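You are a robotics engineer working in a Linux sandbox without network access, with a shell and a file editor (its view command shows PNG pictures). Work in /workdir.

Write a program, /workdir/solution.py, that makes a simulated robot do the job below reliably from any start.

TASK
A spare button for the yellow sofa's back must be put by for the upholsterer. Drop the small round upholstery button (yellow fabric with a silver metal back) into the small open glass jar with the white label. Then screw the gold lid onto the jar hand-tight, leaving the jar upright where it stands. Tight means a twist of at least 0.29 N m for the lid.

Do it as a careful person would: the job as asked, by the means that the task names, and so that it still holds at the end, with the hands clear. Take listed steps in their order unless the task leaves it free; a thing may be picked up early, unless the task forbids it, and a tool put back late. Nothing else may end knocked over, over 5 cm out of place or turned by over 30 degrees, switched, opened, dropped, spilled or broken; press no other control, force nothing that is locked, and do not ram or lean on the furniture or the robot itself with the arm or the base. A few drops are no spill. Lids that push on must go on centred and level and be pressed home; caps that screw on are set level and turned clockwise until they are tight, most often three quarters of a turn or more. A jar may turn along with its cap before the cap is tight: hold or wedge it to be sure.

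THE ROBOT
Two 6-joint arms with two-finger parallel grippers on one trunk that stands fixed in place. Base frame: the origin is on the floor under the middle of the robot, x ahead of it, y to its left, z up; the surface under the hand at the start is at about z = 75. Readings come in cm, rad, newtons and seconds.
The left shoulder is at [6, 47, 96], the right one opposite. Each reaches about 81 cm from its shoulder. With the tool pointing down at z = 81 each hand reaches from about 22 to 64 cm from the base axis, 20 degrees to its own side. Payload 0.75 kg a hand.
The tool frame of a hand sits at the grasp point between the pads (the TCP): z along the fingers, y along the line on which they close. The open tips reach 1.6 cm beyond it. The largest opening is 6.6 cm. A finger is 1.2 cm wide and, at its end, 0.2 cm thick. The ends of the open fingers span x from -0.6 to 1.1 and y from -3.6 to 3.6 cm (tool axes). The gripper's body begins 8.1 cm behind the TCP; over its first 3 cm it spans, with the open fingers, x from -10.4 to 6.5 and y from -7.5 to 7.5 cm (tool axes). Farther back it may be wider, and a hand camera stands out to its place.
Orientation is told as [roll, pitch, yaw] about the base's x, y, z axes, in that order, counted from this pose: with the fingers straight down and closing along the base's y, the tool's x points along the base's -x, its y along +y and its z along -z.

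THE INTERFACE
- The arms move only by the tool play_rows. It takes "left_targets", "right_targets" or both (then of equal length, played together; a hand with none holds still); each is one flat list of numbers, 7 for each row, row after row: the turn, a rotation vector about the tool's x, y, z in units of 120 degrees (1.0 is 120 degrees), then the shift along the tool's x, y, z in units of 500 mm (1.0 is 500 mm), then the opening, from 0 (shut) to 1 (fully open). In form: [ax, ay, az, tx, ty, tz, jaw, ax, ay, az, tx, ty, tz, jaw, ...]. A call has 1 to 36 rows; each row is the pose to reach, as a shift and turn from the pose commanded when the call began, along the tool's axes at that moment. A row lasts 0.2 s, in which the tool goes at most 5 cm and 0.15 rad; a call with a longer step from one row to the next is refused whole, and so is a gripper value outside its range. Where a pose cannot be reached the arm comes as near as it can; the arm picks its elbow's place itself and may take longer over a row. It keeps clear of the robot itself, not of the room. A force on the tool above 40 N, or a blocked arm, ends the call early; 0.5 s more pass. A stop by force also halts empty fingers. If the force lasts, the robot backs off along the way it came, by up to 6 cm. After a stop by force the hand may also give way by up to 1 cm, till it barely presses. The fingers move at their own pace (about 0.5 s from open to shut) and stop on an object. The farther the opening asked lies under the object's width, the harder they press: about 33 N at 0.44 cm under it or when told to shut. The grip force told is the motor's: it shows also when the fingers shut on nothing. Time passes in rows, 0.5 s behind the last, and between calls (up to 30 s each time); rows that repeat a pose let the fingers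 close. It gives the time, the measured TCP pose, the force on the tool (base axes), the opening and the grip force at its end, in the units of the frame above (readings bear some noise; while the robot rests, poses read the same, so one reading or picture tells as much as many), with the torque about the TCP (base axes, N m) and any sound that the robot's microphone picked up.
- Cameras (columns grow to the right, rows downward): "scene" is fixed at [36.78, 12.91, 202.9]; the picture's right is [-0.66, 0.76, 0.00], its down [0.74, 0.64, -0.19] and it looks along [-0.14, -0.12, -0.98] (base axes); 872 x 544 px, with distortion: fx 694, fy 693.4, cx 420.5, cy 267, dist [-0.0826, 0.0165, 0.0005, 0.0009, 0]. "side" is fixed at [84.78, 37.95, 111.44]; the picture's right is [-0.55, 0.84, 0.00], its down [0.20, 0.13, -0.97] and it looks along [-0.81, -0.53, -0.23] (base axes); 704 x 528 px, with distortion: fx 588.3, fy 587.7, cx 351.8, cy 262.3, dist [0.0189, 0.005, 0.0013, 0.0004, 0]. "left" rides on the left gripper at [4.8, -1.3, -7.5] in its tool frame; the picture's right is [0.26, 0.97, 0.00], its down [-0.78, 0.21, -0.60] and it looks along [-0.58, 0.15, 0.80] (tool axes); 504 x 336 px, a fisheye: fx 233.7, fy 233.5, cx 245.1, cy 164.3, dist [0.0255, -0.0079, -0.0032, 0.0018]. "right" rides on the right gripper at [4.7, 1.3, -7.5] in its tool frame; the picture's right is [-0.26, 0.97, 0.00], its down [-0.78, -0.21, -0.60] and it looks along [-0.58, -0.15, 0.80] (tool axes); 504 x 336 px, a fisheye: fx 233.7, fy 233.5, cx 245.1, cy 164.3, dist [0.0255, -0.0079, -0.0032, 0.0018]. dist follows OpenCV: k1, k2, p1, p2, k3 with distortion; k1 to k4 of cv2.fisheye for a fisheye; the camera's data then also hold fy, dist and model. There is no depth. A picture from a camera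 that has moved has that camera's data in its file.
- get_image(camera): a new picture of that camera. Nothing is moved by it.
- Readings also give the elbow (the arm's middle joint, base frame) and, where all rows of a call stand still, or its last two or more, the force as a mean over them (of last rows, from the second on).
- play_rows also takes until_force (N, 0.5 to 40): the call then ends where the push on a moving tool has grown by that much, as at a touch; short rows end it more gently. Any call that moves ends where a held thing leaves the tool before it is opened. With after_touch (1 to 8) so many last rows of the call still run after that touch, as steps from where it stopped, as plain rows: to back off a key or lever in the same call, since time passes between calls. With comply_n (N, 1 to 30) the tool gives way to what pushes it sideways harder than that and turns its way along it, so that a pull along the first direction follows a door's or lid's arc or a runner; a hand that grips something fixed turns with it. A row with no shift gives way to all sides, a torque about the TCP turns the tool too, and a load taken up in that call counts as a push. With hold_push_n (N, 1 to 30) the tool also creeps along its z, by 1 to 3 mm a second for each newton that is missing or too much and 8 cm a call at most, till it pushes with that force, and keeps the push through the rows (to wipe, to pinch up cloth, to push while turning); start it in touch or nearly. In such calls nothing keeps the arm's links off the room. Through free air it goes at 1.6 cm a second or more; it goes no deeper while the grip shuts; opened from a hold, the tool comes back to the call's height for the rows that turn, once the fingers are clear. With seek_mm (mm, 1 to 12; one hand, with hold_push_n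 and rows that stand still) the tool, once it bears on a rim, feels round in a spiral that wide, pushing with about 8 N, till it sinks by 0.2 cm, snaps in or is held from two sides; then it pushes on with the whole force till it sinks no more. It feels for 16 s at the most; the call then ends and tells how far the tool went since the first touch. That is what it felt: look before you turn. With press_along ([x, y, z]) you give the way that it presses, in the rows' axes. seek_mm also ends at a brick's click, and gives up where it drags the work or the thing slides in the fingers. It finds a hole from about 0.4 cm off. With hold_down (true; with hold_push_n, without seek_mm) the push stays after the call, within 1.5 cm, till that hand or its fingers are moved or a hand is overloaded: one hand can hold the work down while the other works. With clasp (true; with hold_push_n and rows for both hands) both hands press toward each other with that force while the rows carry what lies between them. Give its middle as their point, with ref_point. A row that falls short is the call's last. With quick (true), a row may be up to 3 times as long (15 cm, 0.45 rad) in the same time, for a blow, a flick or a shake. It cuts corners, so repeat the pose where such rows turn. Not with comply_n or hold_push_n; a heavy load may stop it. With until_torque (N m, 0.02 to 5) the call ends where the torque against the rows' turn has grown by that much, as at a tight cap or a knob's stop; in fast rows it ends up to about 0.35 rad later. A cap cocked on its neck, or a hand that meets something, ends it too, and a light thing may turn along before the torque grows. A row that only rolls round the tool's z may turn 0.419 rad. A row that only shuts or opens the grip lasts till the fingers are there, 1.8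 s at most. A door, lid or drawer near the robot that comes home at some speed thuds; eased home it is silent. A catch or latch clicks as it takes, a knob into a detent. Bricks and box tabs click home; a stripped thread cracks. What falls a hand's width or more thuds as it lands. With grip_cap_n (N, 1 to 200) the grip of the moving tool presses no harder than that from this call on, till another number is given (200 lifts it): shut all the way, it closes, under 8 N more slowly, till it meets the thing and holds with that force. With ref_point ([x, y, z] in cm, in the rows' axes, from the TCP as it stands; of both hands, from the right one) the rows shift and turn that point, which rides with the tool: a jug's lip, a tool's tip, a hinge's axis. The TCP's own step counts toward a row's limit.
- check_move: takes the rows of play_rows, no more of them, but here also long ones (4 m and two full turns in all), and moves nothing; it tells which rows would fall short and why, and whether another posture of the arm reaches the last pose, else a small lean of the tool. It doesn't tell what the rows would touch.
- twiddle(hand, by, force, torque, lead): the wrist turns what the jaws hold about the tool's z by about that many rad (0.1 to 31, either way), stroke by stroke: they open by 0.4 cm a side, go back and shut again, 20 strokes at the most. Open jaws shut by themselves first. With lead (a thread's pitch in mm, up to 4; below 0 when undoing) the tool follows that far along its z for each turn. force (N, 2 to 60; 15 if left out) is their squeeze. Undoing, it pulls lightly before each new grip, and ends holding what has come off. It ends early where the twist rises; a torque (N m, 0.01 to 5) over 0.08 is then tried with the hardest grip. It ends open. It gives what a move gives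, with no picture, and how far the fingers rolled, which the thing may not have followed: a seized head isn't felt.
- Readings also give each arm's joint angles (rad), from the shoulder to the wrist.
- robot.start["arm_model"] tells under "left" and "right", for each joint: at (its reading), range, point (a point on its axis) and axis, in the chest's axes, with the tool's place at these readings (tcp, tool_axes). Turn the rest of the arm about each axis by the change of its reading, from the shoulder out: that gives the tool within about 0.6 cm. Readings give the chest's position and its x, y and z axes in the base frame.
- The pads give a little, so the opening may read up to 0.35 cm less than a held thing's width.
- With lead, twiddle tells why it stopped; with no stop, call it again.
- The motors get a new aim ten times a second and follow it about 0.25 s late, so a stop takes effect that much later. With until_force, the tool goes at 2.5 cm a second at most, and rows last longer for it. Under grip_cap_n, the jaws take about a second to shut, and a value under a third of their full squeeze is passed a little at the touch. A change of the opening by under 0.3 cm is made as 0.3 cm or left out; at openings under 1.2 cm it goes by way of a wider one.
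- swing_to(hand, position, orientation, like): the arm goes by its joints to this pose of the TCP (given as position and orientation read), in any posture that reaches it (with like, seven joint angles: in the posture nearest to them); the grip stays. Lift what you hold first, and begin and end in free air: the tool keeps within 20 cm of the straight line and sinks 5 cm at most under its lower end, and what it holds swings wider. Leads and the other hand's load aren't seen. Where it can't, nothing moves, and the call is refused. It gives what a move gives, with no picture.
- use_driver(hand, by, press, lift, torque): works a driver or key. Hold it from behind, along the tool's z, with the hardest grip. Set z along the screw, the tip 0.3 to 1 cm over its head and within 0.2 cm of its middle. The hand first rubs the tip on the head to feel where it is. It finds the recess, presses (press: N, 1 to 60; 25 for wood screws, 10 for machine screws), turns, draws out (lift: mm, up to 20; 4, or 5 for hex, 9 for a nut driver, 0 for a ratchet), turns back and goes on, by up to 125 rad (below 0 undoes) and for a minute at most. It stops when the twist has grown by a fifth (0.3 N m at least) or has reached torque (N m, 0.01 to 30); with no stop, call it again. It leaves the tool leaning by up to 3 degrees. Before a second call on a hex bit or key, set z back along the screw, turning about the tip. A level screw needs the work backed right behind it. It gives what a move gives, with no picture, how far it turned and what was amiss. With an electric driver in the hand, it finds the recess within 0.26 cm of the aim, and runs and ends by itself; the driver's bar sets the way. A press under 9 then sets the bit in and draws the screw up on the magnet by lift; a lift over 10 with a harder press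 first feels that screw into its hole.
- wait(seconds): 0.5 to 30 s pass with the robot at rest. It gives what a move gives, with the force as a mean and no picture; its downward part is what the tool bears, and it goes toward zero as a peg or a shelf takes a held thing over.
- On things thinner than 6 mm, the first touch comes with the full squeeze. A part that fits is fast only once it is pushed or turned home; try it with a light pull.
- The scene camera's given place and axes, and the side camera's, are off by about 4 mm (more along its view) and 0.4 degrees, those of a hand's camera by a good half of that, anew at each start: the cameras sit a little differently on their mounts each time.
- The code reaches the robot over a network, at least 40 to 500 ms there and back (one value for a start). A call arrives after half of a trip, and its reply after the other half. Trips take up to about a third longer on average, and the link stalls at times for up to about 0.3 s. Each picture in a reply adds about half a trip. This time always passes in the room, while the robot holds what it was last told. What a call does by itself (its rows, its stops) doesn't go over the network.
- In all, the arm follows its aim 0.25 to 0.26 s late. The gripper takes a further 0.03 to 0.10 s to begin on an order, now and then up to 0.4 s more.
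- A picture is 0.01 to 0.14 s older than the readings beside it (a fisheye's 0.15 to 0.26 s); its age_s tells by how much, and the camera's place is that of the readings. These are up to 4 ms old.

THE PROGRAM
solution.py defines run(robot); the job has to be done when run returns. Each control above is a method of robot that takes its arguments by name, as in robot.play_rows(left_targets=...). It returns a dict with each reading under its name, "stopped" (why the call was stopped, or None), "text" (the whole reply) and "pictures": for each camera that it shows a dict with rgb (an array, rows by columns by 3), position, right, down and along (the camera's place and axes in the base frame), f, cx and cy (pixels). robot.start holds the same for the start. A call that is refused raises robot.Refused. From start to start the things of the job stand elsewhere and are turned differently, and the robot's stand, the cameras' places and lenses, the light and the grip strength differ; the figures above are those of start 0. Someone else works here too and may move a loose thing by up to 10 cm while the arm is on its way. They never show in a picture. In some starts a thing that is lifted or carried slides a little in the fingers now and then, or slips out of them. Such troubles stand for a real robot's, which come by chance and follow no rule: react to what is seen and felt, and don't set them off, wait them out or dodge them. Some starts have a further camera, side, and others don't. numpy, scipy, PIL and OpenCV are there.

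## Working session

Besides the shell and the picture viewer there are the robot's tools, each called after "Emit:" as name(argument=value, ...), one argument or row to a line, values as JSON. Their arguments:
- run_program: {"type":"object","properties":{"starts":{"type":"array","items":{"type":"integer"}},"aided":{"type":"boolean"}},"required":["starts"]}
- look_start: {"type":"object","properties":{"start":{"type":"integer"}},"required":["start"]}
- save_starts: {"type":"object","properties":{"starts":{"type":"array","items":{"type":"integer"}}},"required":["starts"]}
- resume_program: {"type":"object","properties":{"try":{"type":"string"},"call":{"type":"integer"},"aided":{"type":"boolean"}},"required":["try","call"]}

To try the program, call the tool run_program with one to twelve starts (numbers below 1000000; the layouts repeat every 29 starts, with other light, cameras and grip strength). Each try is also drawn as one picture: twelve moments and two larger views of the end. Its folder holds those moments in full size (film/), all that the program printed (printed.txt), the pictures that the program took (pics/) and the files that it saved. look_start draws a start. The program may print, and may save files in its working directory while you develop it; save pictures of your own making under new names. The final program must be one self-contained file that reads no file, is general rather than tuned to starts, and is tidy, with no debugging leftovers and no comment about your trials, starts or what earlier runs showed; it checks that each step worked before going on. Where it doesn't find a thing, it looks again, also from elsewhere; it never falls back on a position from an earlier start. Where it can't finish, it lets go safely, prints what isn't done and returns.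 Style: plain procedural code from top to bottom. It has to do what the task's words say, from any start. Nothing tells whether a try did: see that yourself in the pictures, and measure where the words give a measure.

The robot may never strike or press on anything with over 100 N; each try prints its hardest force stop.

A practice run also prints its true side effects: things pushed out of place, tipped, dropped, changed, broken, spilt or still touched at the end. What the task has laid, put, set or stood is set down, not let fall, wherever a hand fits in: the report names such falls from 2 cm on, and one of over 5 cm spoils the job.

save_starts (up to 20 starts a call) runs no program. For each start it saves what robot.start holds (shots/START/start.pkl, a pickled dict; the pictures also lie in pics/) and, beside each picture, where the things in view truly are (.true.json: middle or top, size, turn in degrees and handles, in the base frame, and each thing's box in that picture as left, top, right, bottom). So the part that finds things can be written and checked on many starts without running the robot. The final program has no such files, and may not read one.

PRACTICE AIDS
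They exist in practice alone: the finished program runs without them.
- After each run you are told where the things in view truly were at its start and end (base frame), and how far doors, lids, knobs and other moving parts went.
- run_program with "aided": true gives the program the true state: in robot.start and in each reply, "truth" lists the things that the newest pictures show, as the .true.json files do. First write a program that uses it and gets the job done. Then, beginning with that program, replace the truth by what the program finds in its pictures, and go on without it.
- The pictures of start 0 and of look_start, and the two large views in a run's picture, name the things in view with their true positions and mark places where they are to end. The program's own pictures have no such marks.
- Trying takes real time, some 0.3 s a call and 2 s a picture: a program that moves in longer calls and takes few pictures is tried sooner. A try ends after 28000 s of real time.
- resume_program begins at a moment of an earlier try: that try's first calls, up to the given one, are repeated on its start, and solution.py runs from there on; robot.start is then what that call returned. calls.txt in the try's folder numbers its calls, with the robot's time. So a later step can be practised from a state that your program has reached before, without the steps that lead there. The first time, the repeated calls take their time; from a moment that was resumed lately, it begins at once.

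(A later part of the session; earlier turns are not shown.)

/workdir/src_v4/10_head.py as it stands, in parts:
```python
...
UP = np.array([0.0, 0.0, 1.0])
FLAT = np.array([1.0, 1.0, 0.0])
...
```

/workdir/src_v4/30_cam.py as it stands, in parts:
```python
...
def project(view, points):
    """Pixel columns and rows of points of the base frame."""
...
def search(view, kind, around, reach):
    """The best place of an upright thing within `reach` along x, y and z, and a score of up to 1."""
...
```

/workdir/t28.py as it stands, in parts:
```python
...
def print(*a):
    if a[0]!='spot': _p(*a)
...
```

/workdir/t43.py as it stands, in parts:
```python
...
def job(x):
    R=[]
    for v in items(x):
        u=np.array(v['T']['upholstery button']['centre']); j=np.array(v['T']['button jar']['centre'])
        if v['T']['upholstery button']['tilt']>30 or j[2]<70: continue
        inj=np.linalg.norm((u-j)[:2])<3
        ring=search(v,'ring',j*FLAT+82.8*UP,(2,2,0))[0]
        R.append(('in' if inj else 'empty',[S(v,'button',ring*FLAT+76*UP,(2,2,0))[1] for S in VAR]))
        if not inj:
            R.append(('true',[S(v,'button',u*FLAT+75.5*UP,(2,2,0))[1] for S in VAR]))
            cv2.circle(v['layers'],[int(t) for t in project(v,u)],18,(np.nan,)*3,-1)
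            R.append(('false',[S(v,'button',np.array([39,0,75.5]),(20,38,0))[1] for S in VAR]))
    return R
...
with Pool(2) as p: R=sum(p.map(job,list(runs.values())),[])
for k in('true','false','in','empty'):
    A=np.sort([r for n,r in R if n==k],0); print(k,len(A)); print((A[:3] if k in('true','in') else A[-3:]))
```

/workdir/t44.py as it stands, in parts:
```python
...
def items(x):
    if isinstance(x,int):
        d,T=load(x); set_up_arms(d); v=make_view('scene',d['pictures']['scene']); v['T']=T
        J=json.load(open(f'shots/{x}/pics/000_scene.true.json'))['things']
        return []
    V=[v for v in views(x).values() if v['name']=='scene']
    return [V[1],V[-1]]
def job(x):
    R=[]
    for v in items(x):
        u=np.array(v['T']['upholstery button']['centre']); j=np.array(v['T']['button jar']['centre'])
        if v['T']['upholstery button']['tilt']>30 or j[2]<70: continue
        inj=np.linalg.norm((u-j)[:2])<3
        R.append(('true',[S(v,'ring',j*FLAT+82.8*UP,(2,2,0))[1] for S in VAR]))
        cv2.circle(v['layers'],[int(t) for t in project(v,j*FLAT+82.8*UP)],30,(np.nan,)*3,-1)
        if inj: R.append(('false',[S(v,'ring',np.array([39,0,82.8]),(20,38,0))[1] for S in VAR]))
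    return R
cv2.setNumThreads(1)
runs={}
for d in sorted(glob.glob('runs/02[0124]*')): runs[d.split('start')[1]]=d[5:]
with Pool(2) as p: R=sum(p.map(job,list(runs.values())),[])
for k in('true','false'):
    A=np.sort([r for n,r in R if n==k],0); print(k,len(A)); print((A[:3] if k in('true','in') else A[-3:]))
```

```bash
cd /workdir && python3 show.py 027_start28 84 96 l | cut -c1-170; python3 - <<'E'
s=open('t43.py').read()
a=s.index("        ring=search"); b=s.index("    return R\ncv2")
s=s[:a]+'''        L0=v['layers'].copy(); rows={}
        l=np.array(v['T']['lid']['centre'])
        for lo in(-9,0.0):
            v['layers']=L0.copy(); v['layers'][...,0]=np.maximum(L0[...,0],lo)
            add=lambda k,x:rows.setdefault(k,[]).append(x[1])
            ring=search(v,'ring',j*FLAT+82.8*UP,(2,2,0)); add('t ring',ring); add('t lid',search(v,'lid',l,(2,2,0)))
            add('t in' if inj else 'f empty',search(v,'button' if inj else 'dome',ring[0]*FLAT+76*UP,(2,2,0)))
            if not inj: add('t button',search(v,'button',u*FLAT+75.5*UP,(2,2,0)))
            else:
                cv2.circle(v['layers'],[int(t) for t in project(v,u)],18,(np.nan,)*3,-1)
                add('f dome',search(v,'dome',np.array([39,0,75.9]),(20,38,0)))
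                cv2.circle(v['layers'],[int(t) for t in project(v,l)],24,(np.nan,)*3,-1)
                add('f lid',search(v,'lid',np.array([39,0,75.9]),(20,38,0)))
        R+=list(rows.items())
'''+s[b:]
s=s.replace("for k in('true','false','in','empty')","for k in sorted({n for n,r in R})").replace("print((A[:3] if k in('true','in') else A[-3:]))","print((A[:4] if k[0]=='t' else A[-4:]).T)").replace('02[0124]','02[01247]')
open('t44.py','w').write(s)
E
OMP_NUM_THREADS=1 python3 t44.py
```

```text
#84 l4 p[38.4 1.52 87.54] F3,-1,6 T-0.26 lag [0. 0.77 0.17 0.04 -0.06 -0.13] miss [-0.09 -0.19 -0.04]
#85 pic left ring [34.53 -2.98 82.78] d [0.28 0.27 0.23] tilt [0.47 -0.36] seen 0.91 agree 0.52
offset left [-0.06 -0.69 -0.02 0.67 1.79 0.55] res [-0.04 0.36 -0.51]
#86 l6 p[38.14 3.25 79.62] F-14,9,7 T0.16 lag [-0.24 0.62 -0.54 -0.49 0.24 0.12] miss [-0.15 -0.32 0.15]
#87 pic left ring [34.53 -2.52 82.77] d [0.82 2.09 -0.49] tilt [-0.27 -0.21] seen 0.95 agree 0.49
offset left [-0.06 -0.85 0.24 0.49 1.94 0.45] res [-0. -0.26 -0.27]
#88 l3 p[36.72 1.33 79.37] F12,-8,-8 T-0.37 lag [-0.13 -1.01 0.25 -0.3 -0.09 0.36] miss [-0.24 -0.17 -0.11]
#89 pic left ring [34.23 -2.94 82.89] d [0.11 0.72 -0.15] tilt [-0.49 -0.72] seen 0.89 agree 0.57
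offset left [-0.08 -0.81 0.21 0.53 1.96 0.42] res [0.08 -0.47 -0.69]
#90 l3 p[36.96 0.98 79.78] F-4,3,-2 T-0.07 lag [0.09 -0.77 -0.34 -0.16 -0.36 0.04] miss [0.14 0.01 0.2]
#91 pic left ring [34.44 -2.25 82.7] d [0.44 1.69 -0.44] tilt [-0.68 0.24] seen 0.89 agree 0.51
offset left [-0.1 -0.82 0.22 0.53 1.96 0.51] res [-0.09 -0.62 0.19]
#92 l3 p[36.73 1.74 79.21] F9,-8,-8 T0.39 lag [-0.32 -0.98 0.01 -0.49 0.27 0.06] miss [-0.28 0.07 -0.18]
#93 pic left ring [34.26 -3. 82.91] d [0.29 0.98 -0.29] tilt [-0.52 -0.73] seen 0.88 agree 0.56
offset left [-0.14 -0.74 0.11 0.58 1.96 0.55] res [0.1 -0.49 -0.7]
#94 l3 p[36.68 1.0 79.47] F-11,9,6 T-0.4 lag [0.01 0.86 -1.07 -0.14 -0. 0.5] miss [-0.14 0.1 -0.13]
#95 pic left ring [34.52 -2.26 82.69] d [0.44 1.76 -0.46] tilt [-0.49 0.33] seen 0.92 agree 0.50
offset left [-0.17 -0.75 0.11 0.58 1.95 0.63] res [-0.1 -0.44 0.29]
!Trouble: the ring does not stay in one place
#96 l1 p[36.7 0.97 79.48] F-9,8,6 T-0.37
f dome 27
[[0.78 0.78 0.79 0.8 ]
 [0.78 0.78 0.78 0.8 ]]
f empty 29
[[0.31 0.36 0.4  0.42]
 [0.31 0.36 0.4  0.42]]
f lid 27
[[0.66 0.68 0.69 0.69]
 [0.66 0.68 0.69 0.69]]
t button 29
[[0.92 0.96 0.99 0.99]
 [0.92 0.96 0.99 0.99]]
t in 27
[[0.6  0.86 0.86 0.88]
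 [0.6  0.86 0.86 0.88]]
t lid 56
[[0.84 0.84 1.   1.  ]
 [0.84 0.84 1.   1.  ]]
t ring 56
[[0.59 0.62 0.62 0.72]
 [0.59 0.62 0.62 0.72]]
```

```bash
cd /workdir && cat mk.sh && wc -l src/*.py && cat src/10_head.py src/20_geom.py src/30_cam.py
```

```text
#!/bin/sh
# dev build; "./mk.sh final" strips the dev lines and the wrapper
cd /workdir
if [ "$1" = final ]; then cat src/*.py | grep -v '#dev$' > solution.py; else cat src/*.py $1 dev/wrap.py > solution.py; fi
python3 -m py_compile solution.py && wc -l solution.py
   58 src/10_head.py
  248 src/20_geom.py
  207 src/30_cam.py
   76 src/40_plan.py
  380 src/50_task.py
  969 total
"""Drop the upholstery button into the glass jar and screw the gold lid on.

Lengths are in cm, angles in rad, forces in N. Places are in the base frame.
"""
import cv2
import numpy as np
from scipy.optimize import least_squares
from scipy.spatial.transform import Rotation

HANDS = ("left", "right")
UP = np.array([0.0, 0.0, 1.0])
FLAT = np.array([1.0, 1.0, 0.0])
DEG = np.pi / 180

# The arms
TOOL_DOWN = np.diag([-1.0, 1.0, -1.0])
JOINTS = [0, 1, 3, 4, 5, 6]
# Friction holds a joint still while its aim leads it by less than these angles, back or ahead.
DEAD_BAND = np.array([[-0.12, -1.65, -0.5, -0.35, -0.45, -0.3], [0.12, 0.55, 0.5, 0.35, 0.3, 0.3]]) * DEG
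STIFFNESS = np.array([60, 130, 220, 12, 37, 11])  # N m per rad
OFFSET_SPREAD = np.array([0.8, 1.0, 1.4, 2.3, 1.8, 3.2]) * DEG
WRIST = 20.0
PARK = {"left": [30.0, 42.0, 103.0], "right": [30.0, -42.0, 103.0]}
LOOKOUTS = [("left", [27.0, 12.0, 98.0]), ("right", [27.0, -12.0, 98.0])]
PLATE_FRONT, PLATE_TOP = 18.5, 83.5

# The grippers, in their tool frame
OPENING = 6.6
TIPS = np.array([0.4, 0.0, 1.6])
FINGER_OUTLINE = np.array([[1.44, 1.59, -1.4], [0.91, 0.0, 1.6], [-0.12, 0.0, 1.6], [-1.11, 0.24, -1.4]])
GRIPPER = np.array([[x, y, -8.5] for x in (-3.0, 3.4) for y in (-7.5, -4.0, 0.0, 4.0, 7.5)]
                   + [[x, y, -4.5] for x in (-2.4, 2.9) for y in (-6.5, 6.5)] + [[0, -4, 0], [0, 4, 0]]
                   + [[6.5, 0, -8], [-7, 0, -10], [-11, 0, -10], [3.4, 0, -15], [3.4, 0, -22]])

# The things. The jar shows by the gold ring round its neck; "dome" is the button lying face up.
TABLE = 75.0
JAR_RADIUS, JAR_TOP = 3.4, TABLE + 9.3
HEIGHT = {"ring": TABLE + 7.8, "lid": TABLE + 0.75, "lid's top": TABLE + 9.1,
          "button": TABLE + 0.5, "dome": TABLE + 0.9}
WIDTH = {"lid": (5.2, 6.0), "button": (0.7, 3.1), "dome": (0.7, 3.1), "jar": (6.18, 6.7)}
LEAST_SCORE = {"lid": 0.7, "button": 0.72, "dome": 0.9, "ring": 0.5}
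FIRM, GENTLE = 200, 12
JAR_PINCH, DEEP_PINCH = 6.05, 6.42  # the opening asked on the jar, and the least one of a good hold
TRAVEL = JAR_TOP + 8.0
HOLD_LEAN = 65 * DEG
STROKE, STROKE_STEPS = 60 * DEG, 8
PRESS = -6.5 * UP
TIGHT = 0.29  # N m

arms = {}
readings = {}
progress = {}


class Trouble(Exception):
    """A step could not be done."""


# ---------------------------------------------------------------- geometry

def unit(v):
    return v / (np.linalg.norm(v, axis=-1, keepdims=True) + 1e-12)


def turn(rotvec):
    return Rotation.from_rotvec(rotvec).as_matrix()


def turn_of(matrix):
    return Rotation.from_matrix(matrix).as_rotvec()


def heading(azimuth):
    return np.array([np.cos(azimuth), np.sin(azimuth), 0.0])


def leaning(azimuth, lean):
    """Tool axes with level jaws and the fingers leaning out toward the azimuth."""
    return turn(UP * azimuth) @ turn([0.0, -lean, 0.0]) @ TOOL_DOWN


def maximise(score, middle, spread, first=1500, rounds=20):
    """Population search for the best row of parameters; gives it and its score."""
    rng = np.random.default_rng(0)
    rows = middle + rng.normal(size=(first, len(middle))) * spread
    rows[0] = middle
    values = score(rows)
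    for _ in range(rounds):
        best = np.argsort(-values)[:40]
        rows, values = rows[best], values[best]
        a, b, c = rng.integers(40, size=(3, 50 * len(middle)))
        new = rows[a] + (rows[b] - rows[c]) * rng.uniform(0.05, 0.8, (len(a), 1))
        rows, values = np.vstack([rows, new]), np.r_[values, score(new)]
    return rows[values.argmax()], values.max()


# -------------------------------------------------------------------- arms

def set_up_arms(start):
    readings.clear()
    readings.update(start)
    chest, origin = np.array(start["chest axes"]).T, np.array(start["chest position"])
    for hand in HANDS:
        model = start["arm_model"][hand]
        arms[hand] = {
            "at": np.array(model["at"])[JOINTS],
            "range": np.array(model["range"])[JOINTS],
            "points": np.array(model["point"])[JOINTS] @ chest.T + origin,
            "axes": unit(np.array(model["axis"])[JOINTS] @ chest.T),
            "tcp": chest @ model["tcp"] + origin,
            "tool": turn(turn_of(chest @ np.array(model["tool_axes"]).T)),
            "aim": read_pose(hand),  # the pose that the motors were last told
            "band": DEAD_BAND,       # as learnt on the way
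            "lead": np.zeros(6),     # where each joint's aim lies in that band
            "jaw": 1.0,
            "load": None,            # what it carries, and the pose at which it was taken
            "offset": np.zeros(6),   # the true joint angles less the read ones
            "sightings": [],         # what the offsets are learnt from
            "mount": np.zeros(3),    # the hand camera's true place, seen from the given one
        }


def forward(hand, angles):
    """TCP, tool axes and Jacobian at these joint angles."""
    arm = arms[hand]
    turns = turn(arm["axes"] * (angles - arm["at"])[:, None])
    rot, shift, axes, points = np.eye(3), np.zeros(3), [], []
    for axis, point, joint in zip(arm["axes"], arm["points"], turns):
        axes.append(rot @ axis)
        points.append(rot @ point + shift)
        shift = shift + rot @ (point - joint @ point)
        rot = rot @ joint
    tcp = rot @ arm["tcp"] + shift
    return tcp, rot @ arm["tool"], np.vstack([np.cross(axes, tcp - points).T, np.transpose(axes)])


def inverse(hand, place, axes, angles=None):
    """Joint angles for a pose, near the given ones or the present ones."""
    if angles is None:
        angles = np.array(readings[hand + "_joint angles"])[JOINTS]
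    weight = np.array([1, 1, 1, 20, 20, 20])
    for _ in range(60):
        tcp, tool, jacobian = forward(hand, angles)
        miss = weight * np.r_[place - tcp, turn_of(axes @ tool.T)]
        if np.abs(miss).max() < 1e-3:
            break
        jacobian = jacobian * weight[:, None]
        step = np.linalg.solve(jacobian.T @ jacobian + 0.05 * np.eye(6), jacobian.T @ miss)
        angles = angles + step * min(1.0, 0.4 / np.abs(step).max())
    return angles


def read_pose(hand):
    axes = Rotation.from_euler("xyz", readings[hand + "_orientation"]).as_matrix() @ TOOL_DOWN
    return np.array(readings[hand + "_position"], float), axes


def joints(hand):
    return inverse(hand, *read_pose(hand)) + arms[hand]["offset"]


def pose(hand):
    """The true TCP and tool axes."""
    return forward(hand, joints(hand))[:2]


def shoulder(hand):
    return arms[hand]["points"][1]


def bearing(hand, place):
    away = place - shoulder(hand)
    return np.arctan2(away[1], away[0])


def holds(hand, kind):
    return WIDTH[kind][0] < readings[hand + "_grip_width"] < WIDTH[kind][1] and arms[hand]["jaw"] < 1


def send(robot, hand, aims, **options):
    """Play motor aims as rows; gives the reason if the call ended early."""
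    arm = arms[hand]
    place, axes = arm["aim"]
    rows = []
    for to_place, to_axes in aims:
        rows += [*(turn_of(axes.T @ to_axes) / (120 * DEG)), *(axes.T @ (to_place - place) / 50), arm["jaw"]]
    reply = robot.play_rows(**{hand + "_targets": [float(v) for v in rows]}, **options)
    readings.update(reply)
    stopped = reply["stopped"] or ("out of reach" if "out of reach" in reply["text"] else None)
    arm["aim"] = read_pose(hand) if stopped else aims[-1]
    for carrier in HANDS:
        load = arms[carrier]["load"]
        if load and not holds(carrier, load[0]):
            arms[carrier]["load"] = None
            raise Trouble(f"the {load[0]} is not in the fingers")
    return stopped


def follow(robot, hand, poses, push=None):
    """Lead the tool through true poses across the joints' dead bands; in touch, exert the force `push`."""
    arm = arms[hand]
    angles, lead, aims = joints(hand), arm["lead"], [arm["aim"]]
    for place, axes in poses:
        wanted = inverse(hand, place, axes, angles)
        lead, angles = np.clip(lead + 15 * (wanted - angles), *arm["band"]), wanted
        strain = 0.0 if push is None else push @ forward(hand, angles)[2][:3] / 100 / STIFFNESS
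        if push is not None and push[2] < 0:
            lead[1] = arm["band"][1, 1]
        aims += line(aims[-1], forward(hand, angles - arm["offset"] + lead + strain), 4.8, 0.145)
    for first in range(1, len(aims), 36):
        stopped = send(robot, hand, aims[first:first + 36])
        if stopped:
            break
    found = inverse(hand, *arm["aim"]) + arm["offset"] - joints(hand) - (0 if stopped else strain)
    if push is None and not stopped:
        learn_band(arm, lead, found)
    arm["lead"] = np.clip(found, *arm["band"])
    print('     lag', found / DEG, 'miss', pose(hand)[0] - place)  #dev
    return stopped


def learn_band(arm, lead, found):
    """Shift each edge at which a joint was driven toward the lead that it really took."""
    driven = arm["band"] == lead
    band = np.clip(arm["band"] + 0.7 * driven * (found - lead), DEAD_BAND - 0.8 * DEG, DEAD_BAND + 0.8 * DEG)
    width, usual = band[1] - band[0], DEAD_BAND[1] - DEAD_BAND[0]
    excess = width - np.clip(width, 0.6 * usual, 1.4 * usual)
    arm["band"] = band + driven[::-1] * [excess, -excess]


def line(start, end, step=2.5, turn_step=0.1):
    """Poses along the straight way from one pose to another."""
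    way, swing = end[0] - start[0], turn_of(end[1] @ start[1].T)
    count = int(max(np.linalg.norm(way) / step, np.linalg.norm(swing) / turn_step)) + 1
    return [(start[0] + way * k / count, turn(swing * k / count) @ start[1]) for k in range(1, count + 1)]


def move(robot, hand, place, axes, within=None, step=2.5, tries=6):
    """Go straight to a pose; with `within`, correct until the TCP is that near. Gives the miss."""
    for _ in range(tries if within else 1):
        follow(robot, hand, line(pose(hand), (place, axes), step) + [(place, axes)] * 2)
        at, tool = pose(hand)
        miss = max(np.linalg.norm(at - place), 5 * np.linalg.norm(turn_of(tool @ axes.T)))
        if within and miss < within:
            break
    return miss


def descend(robot, hand, place, axes, within):
    """Come down to a place in ever shorter steps, each of which makes good the last one's drift."""
    for _ in range(8):
        height = pose(hand)[0][2] - place[2]
        move(robot, hand, place + max(0.0, 0.5 * height - 0.15) * UP, axes, step=0.6)
        miss = pose(hand)[0] - place
        if miss[2] < 0.12 and np.linalg.norm(miss[:2]) < within:
            return
        if readings[hand + "_force"][2] > 14:
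            return


def set_jaws(robot, hand, width, **options):
    """Open or shut the fingers; gives the opening that they reach."""
    arms[hand]["jaw"] = width / OPENING
    send(robot, hand, [arms[hand]["aim"]], **options)
    return readings[hand + "_grip_width"]


def posture(hand, place, axes):
    """Joint angles for a pose with the elbow up and the wrist bent forward."""
    angles = inverse(hand, place, axes, np.array([bearing(hand, place), 0.6, 1.2, 0.0, 1.0, 0.0]))
    if angles[4] < 0:
        angles[3:] = angles[3] + np.pi, -angles[4], angles[5] + np.pi
    return (angles + np.pi) % (2 * np.pi) - np.pi


def swing(robot, hand, place, axes):
    """Go by the joints from one pose in free air to another, never straightening the wrist."""
    for _ in range(2):
        first, last = joints(hand), posture(hand, place, axes)
        floor = [-np.inf, -np.inf, min(pose(hand)[0][2], place[2])]
        count = max(len(line(pose(hand), (place, axes))), int(np.abs(last - first).max() / 0.12))
        poses = [forward(hand, angles) for angles in np.linspace(first, last, count + 1)[1:]]
        stopped = follow(robot, hand, [(np.maximum(at, floor), tool) for at, tool, _ in poses])
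        if np.linalg.norm(pose(hand)[0] - place) < 4:
            return
        if stopped and "left the tool" not in stopped:
            break
    raise Trouble(f"the {hand} arm was stopped on its way")


def awkwardness(hand, place, axes, jar=None):
    """Zero for an easy pose; grows near full stretch, a straight wrist, limits, the plate and the jar."""
    stretch = np.linalg.norm(place - WRIST * axes[:, 2] - shoulder(hand))
    if stretch > 60:
        return 10 * stretch
    angles = posture(hand, place, axes) / DEG
    corners = place + GRIPPER @ axes.T
    room = np.maximum(corners[:, 0] - PLATE_FRONT, corners[:, 2] - PLATE_TOP).min()
    if jar is not None:
        aside = np.linalg.norm((corners - jar)[:, :2], axis=1) - JAR_RADIUS
        room = min(room, np.maximum(aside, corners[:, 2] - JAR_TOP).min())
    excess = [(stretch - 53) / 2, 2 * (stretch - 56), (30 - angles[4]) / 6,
              (np.abs(angles).max() - 145) / 5, 2 * (3 - room)]
    return (np.maximum(excess, 0) ** 2).sum()


# ----------------------------------------------------------------- cameras

def project(view, points):
    """Pixel columns and rows of points of the base frame."""
    x, y, z = np.moveaxis(((points - view["place"]) @ view["axes"]).astype(np.float32), -1, 0)
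    k = [float(v) for v in view["dist"]]
    if view["model"] == "fisheye":
        r = np.hypot(x, y) + 1e-9
        a = np.arctan2(r, z)
        scale = a * (1 + a**2 * (k[0] + a**2 * (k[1] + a**2 * (k[2] + a**2 * k[3])))) / r
        u, v = x * scale, y * scale
    else:
        x, y = x / np.maximum(z, 1e-3), y / np.maximum(z, 1e-3)
        r2 = np.minimum(x * x + y * y, 2.0)
        scale = 1 + r2 * (k[0] + r2 * (k[1] + r2 * k[4]))
        u = x * scale + 2 * k[2] * x * y + k[3] * (r2 + 2 * x * x)
        v = y * scale + 2 * k[3] * x * y + k[2] * (r2 + 2 * y * y)
    return np.float32(view["cx"] + view["f"] * u), np.float32(view["cy"] + view["fy"] * v)


def sample(view, image, points):
    """The image's values at a table of points; NaN where nothing shows."""
    return cv2.remap(image, *project(view, points), cv2.INTER_LINEAR, borderValue=(np.nan,) * 4)


def make_view(name, picture):
    """A picture with its camera's pose and three layers: yellowness, brightness, glare."""
    view = {"fy": picture["f"], "dist": np.zeros(5), "model": "radial", **picture}
    view["place"] = np.array(picture["position"], float)
    view["axes"] = np.array([picture["right"], picture["down"], picture["along"]], float).T
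    view["rgb"] = rgb = picture["rgb"].astype(np.float32, order="C") + 8
    if name in HANDS:
        (read_tcp, read_tool), (tcp, tool) = read_pose(name), pose(name)
        view["place"] = tcp + tool @ ((view["place"] - read_tcp) @ read_tool + arms[name]["mount"])
        view["axes"] = tool @ read_tool.T @ view["axes"]
        if arms[name]["load"]:
            # Blank out the carried button, whose rim looks like the jar's ring.
            tips = tcp + tool @ TIPS
            radius = 1.7 * view["f"] / np.linalg.norm(tips - view["place"])
            cv2.circle(rgb, [int(v) for v in project(view, tips)], int(radius), (np.nan,) * 3, -1)
    view["layers"] = np.dstack([np.log(rgb) @ np.float32([-0.5, 1.5, -1]), np.log(rgb.mean(axis=2)),
                                np.clip((rgb[..., :2].min(axis=2) - 235) / 15, 0, 1)])
    return view


def look(robot, name):
    return make_view(name, robot.get_image(camera=name)["pictures"][name])


def calibrate_camera(hand, view):
    """Find the hand camera's true place from the outline of the open fingers; tells if it did."""
    tcp, tool = pose(hand)
    points, normals = [], []
    for side in (-1, 1):
        outline = (FINGER_OUTLINE + [0, readings[hand + "_grip_width"] / 2, 0]) * [1, side, 1] @ tool.T + tcp
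        for a, b in zip(outline, outline[1:]):
            points.append(np.linspace(a, b, 14)[1:-1])
            normals.append(side * unit(np.cross(points[-1] - view["place"], b - a)))
    points, normals, shift = np.vstack(points), np.vstack(normals), np.zeros(3)
    for gap, spread in ((0.25, 0.3), (0.06, 0.08)):
        grey = cv2.GaussianBlur(view["rgb"].mean(axis=2), (0, 0), 12 * gap)

        def score(rows):
            outer, inner = (sample(view, grey, points + out * normals - rows[:, None]) for out in (gap, -gap))
            return np.nan_to_num(np.tanh((outer - inner) / 100)).mean(axis=1)

        shift, value = maximise(score, shift, spread, 400, 12)
    if value > 0.3:
        arms[hand]["mount"] += tool.T @ shift
    print('mount', hand, arms[hand]["mount"], value)  #dev
    return value > 0.3


# ---------------------------------------------------------- finding things

# Each thing shows round edges with yellow on one side. An edge is the outline of a thin
# hoop: radius, height over the thing's middle, half width, +1 if the yellow lies inside
# it or -1 if outside, how wide the yellow is, and the arc that shows (degrees from the
# side that faces the camera).
EDGES = {
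    "button": [(1.20, -0.10, 0.20, 1, 0.16, -180, 180), (1.08, 0.15, 0.0, -1, 0.16, -180, 180)],
    "dome": [(1.10, 0.0, 0.25, 1, 0.5, -180, 180)],
    "ring": [(2.68, 0.0, 0.165, 1, 0.15, -180, 180), (2.68, 0.0, 0.165, -1, 0.15, -180, 180)],
    "lid": [(2.78, 0.65, 0.10, 1, 0.7, 75, 285), (2.83, -0.70, 0.05, 1, 0.7, -70, 70)],
    "lid's top": [(2.74, 0.69, 0.10, 1, 0.7, 80, 280), (2.79, 0.74, 0.0, -1, 0.7, -80, 80)],
    "lid from above": [(2.74, 0.69, 0.10, 1, 0.7, 80, 280), (2.79, 0.74, 0.0, -1, 0.7, -80, 80),
                       (2.89, -0.76, 0.0, 1, 0.7, -60, 60)],
    "lid from below": [(2.855, -0.75, 0.0, 1, 0.7, 75, 285), (2.66, -0.75, 0.0, 1, 0.7, -110, 110),
                       (2.82, 0.70, 0.05, 1, 0.7, -55, 55)],
}


def edge_points(view, kind, middles, axis, spacing):
    """For each middle, points along the edges and their normals away from the yellow; also its widths."""
    toward = view["place"] - middles
    front = unit(toward - np.outer(toward @ axis, axis))[:, None]
    side = np.cross(axis, front)
    points, normals, widths = [], [], []
    for radius, height, half, sign, width, first, last in EDGES[kind]:
        angle = np.arange(first + spacing / 2, last, spacing)[:, None] * DEG
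        spoke = front * np.cos(angle) + side * np.sin(angle)
        hoop = middles[:, None] + height * axis + radius * spoke
        normal = sign * np.sign(toward[0] @ axis) * unit(np.cross(hoop - view["place"], np.cross(axis, spoke)))
        points.append(hoop + half * np.sqrt(1 - 0.55 * (normal @ axis)**2)[..., None] * normal)
        normals.append(normal)
        widths.append(np.full_like(angle, width))
    return np.concatenate(points, axis=1), np.concatenate(normals, axis=1), np.vstack(widths)


def contrast(view, image, inside, outside):
    """How much yellower and how much brighter the inner points are; glare on the gold counts as yellow."""
    a, b = sample(view, image, inside), sample(view, image, outside)
    step = a - b
    glare = np.where(a[..., 2] > 0, a[..., 2] * step[..., 1], -np.inf)
    return np.nan_to_num(np.maximum(step[..., 0], glare)), np.nan_to_num(step[..., 1])


def search(view, kind, around, reach):
    """The best place of an upright thing within `reach` along x, y and z, and a score of up to 1."""
    grid = np.meshgrid(*(np.arange(-r, r + 0.1, 0.25) for r in reach))
    middles = around + np.stack(grid, axis=-1).reshape(-1, 3)
    image = cv2.GaussianBlur(view["layers"], (0, 0), max(0.5, 0.08 * view["f"] / np.linalg.norm(around - view["place"])))
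    gap = 0.6 if kind == "lid" else 0.35
    for spacing, keep in ((45, 400), (10, 1)):
        scores = []
        for part in np.array_split(middles, len(middles) // 10000 + 1):
            points, normals, widths = edge_points(view, kind, part, UP, spacing)
            steps = contrast(view, image, points - np.minimum(gap, widths) * normals, points + gap * normals)[0]
            if kind in ("ring", "button"):
                # A thin band must stand out on both sides; glare from the silver weakens the button's outer one.
                outer, inner = np.split(steps, 2, axis=1)
                steps = 2 * np.minimum(outer, inner) if kind == "ring" else np.minimum(3 * outer + 0.1, 1.5 * inner)
            scores.append(np.clip(steps / 0.25, -0.3, 1).mean(axis=1))
        scores = np.concatenate(scores)
        middles = middles[np.argsort(-scores)[:keep]]
    return middles[0], scores.max()


def fit(view, kind, middle):
    """A thing's middle and axis by its colour, from a near guess; also the share of its edges that show."""
    axis = UP
    for gap, share in ((0.2, 1.0), (0.1, 0.3), (0.06, 0.1)):
        distance = np.linalg.norm(middle - view["place"])
        gap = max(gap, 1.2 * distance / view["f"])
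        image = cv2.GaussianBlur(view["layers"], (0, 0), 0.6 * gap * view["f"] / distance)
        points, normals, widths = edge_points(view, kind, middle[None], axis, 4)
        pairs = [points[0] - middle + out * normals[0] for out in (-np.minimum(gap, widths), gap)]
        along = unit(middle - view["place"])
        across = unit(np.cross(along, axis))
        shifts = np.array([across, np.cross(along, across), along * 0.3 * distance / EDGES[kind][0][0]]) * 0.3 * share
        tilts = np.array([across, np.cross(axis, across)]) * 0.04 * share**0.5

        def steps(rows):
            rot = np.swapaxes(turn(rows[:, 3:] @ tilts), 1, 2)
            yellow, light = contrast(view, image, *[p @ rot + (middle + rows[:, :3] @ shifts)[:, None] for p in pairs])
            return np.maximum(yellow, -0.05) + 0.15 * np.tanh(np.abs(light) / 0.5)

        def score(rows):
            return np.tanh(steps(rows) / 0.4).mean(axis=1) - 0.001 * (rows**2).sum(axis=1)

        best = maximise(score, np.zeros(5), 1.0, 400, 12)[0]
        seen = (steps(best[None]) > 0.07).mean()
        middle, axis = middle + best[:3] @ shifts, turn(best[3:] @ tilts) @ axis
    return middle, axis, seen


def sharpen(view, kind, middle, axis):
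    """Pull a fitted thing onto the steepest changes of colour; also gives how well they agree."""
    rgb = cv2.GaussianBlur(view["rgb"], (0, 0), 0.5)
    across = np.linspace(-0.3, 0.3, 41)
    for window in np.geomspace(0.14, 0.05, 20):
        points, normals = (table[0] for table in edge_points(view, kind, middle[None], axis, 4)[:2])
        inner, outer = (sample(view, rgb, points[:, None] + (across + out)[:, None] * normals[:, None])
                        for out in (-0.04, 0.04))
        change = np.nan_to_num(np.linalg.norm(outer - inner, axis=-1)) + 0.01
        pull = change**4 * np.exp(-0.5 * (across / window)**2)
        pull /= pull.sum(axis=1, keepdims=True)
        miss = pull @ across
        trust = np.tanh((pull * change).sum(axis=1) / 25)**2 / (1 + (2 * miss / window)**2)
        slopes = np.c_[normals, np.cross(points - middle, normals)]
        step = np.linalg.solve(slopes.T * trust @ slopes + 0.01 * np.eye(6), slopes.T * trust @ miss)
        middle, axis = middle + step[:3], turn(step[3:] - (step[3:] @ axis) * axis) @ axis
    yellow = contrast(view, view["layers"], points[None] - 0.1 * normals, points[None] + 0.1 * normals)[0]
    return middle, axis, np.mean(trust + np.tanh(yellow / 0.4)) / 2


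def measure(view, kind, middle, least=0.55):
    """A thing's middle and axis in a close picture, from a near guess."""
    guess = middle  #dev
    middle, axis, seen = fit(view, kind, middle)
    ray = middle - view["place"]
    agree = 0  #dev
    if kind == "dome":
        # It lies aslant, so its size tells little about how far off it is.
        middle, axis = middle + (HEIGHT[kind] - middle[2]) * ray / ray[2], UP
    elif kind != "button":
        middle, axis, agree = max((sharpen(view, kind, middle + 0.04 * k * ray, axis) for k in range(-2, 3)),
                                  key=lambda found: found[2])
    if kind == "ring":
        # Its shading makes the ring look a little flatter than it is.
        axis = unit(axis + 0.05 * (unit(ray) @ axis) * unit(ray))
    print('spot', kind, middle, 'd', middle - guess, 'tilt', axis[:2] / DEG, 'seen %.2f agree %.2f' % (seen, agree))  #dev
    if seen < least or axis[2] < np.cos(25 * DEG):
        raise Trouble(f"the {kind} does not show where it should")
    return middle, axis
```

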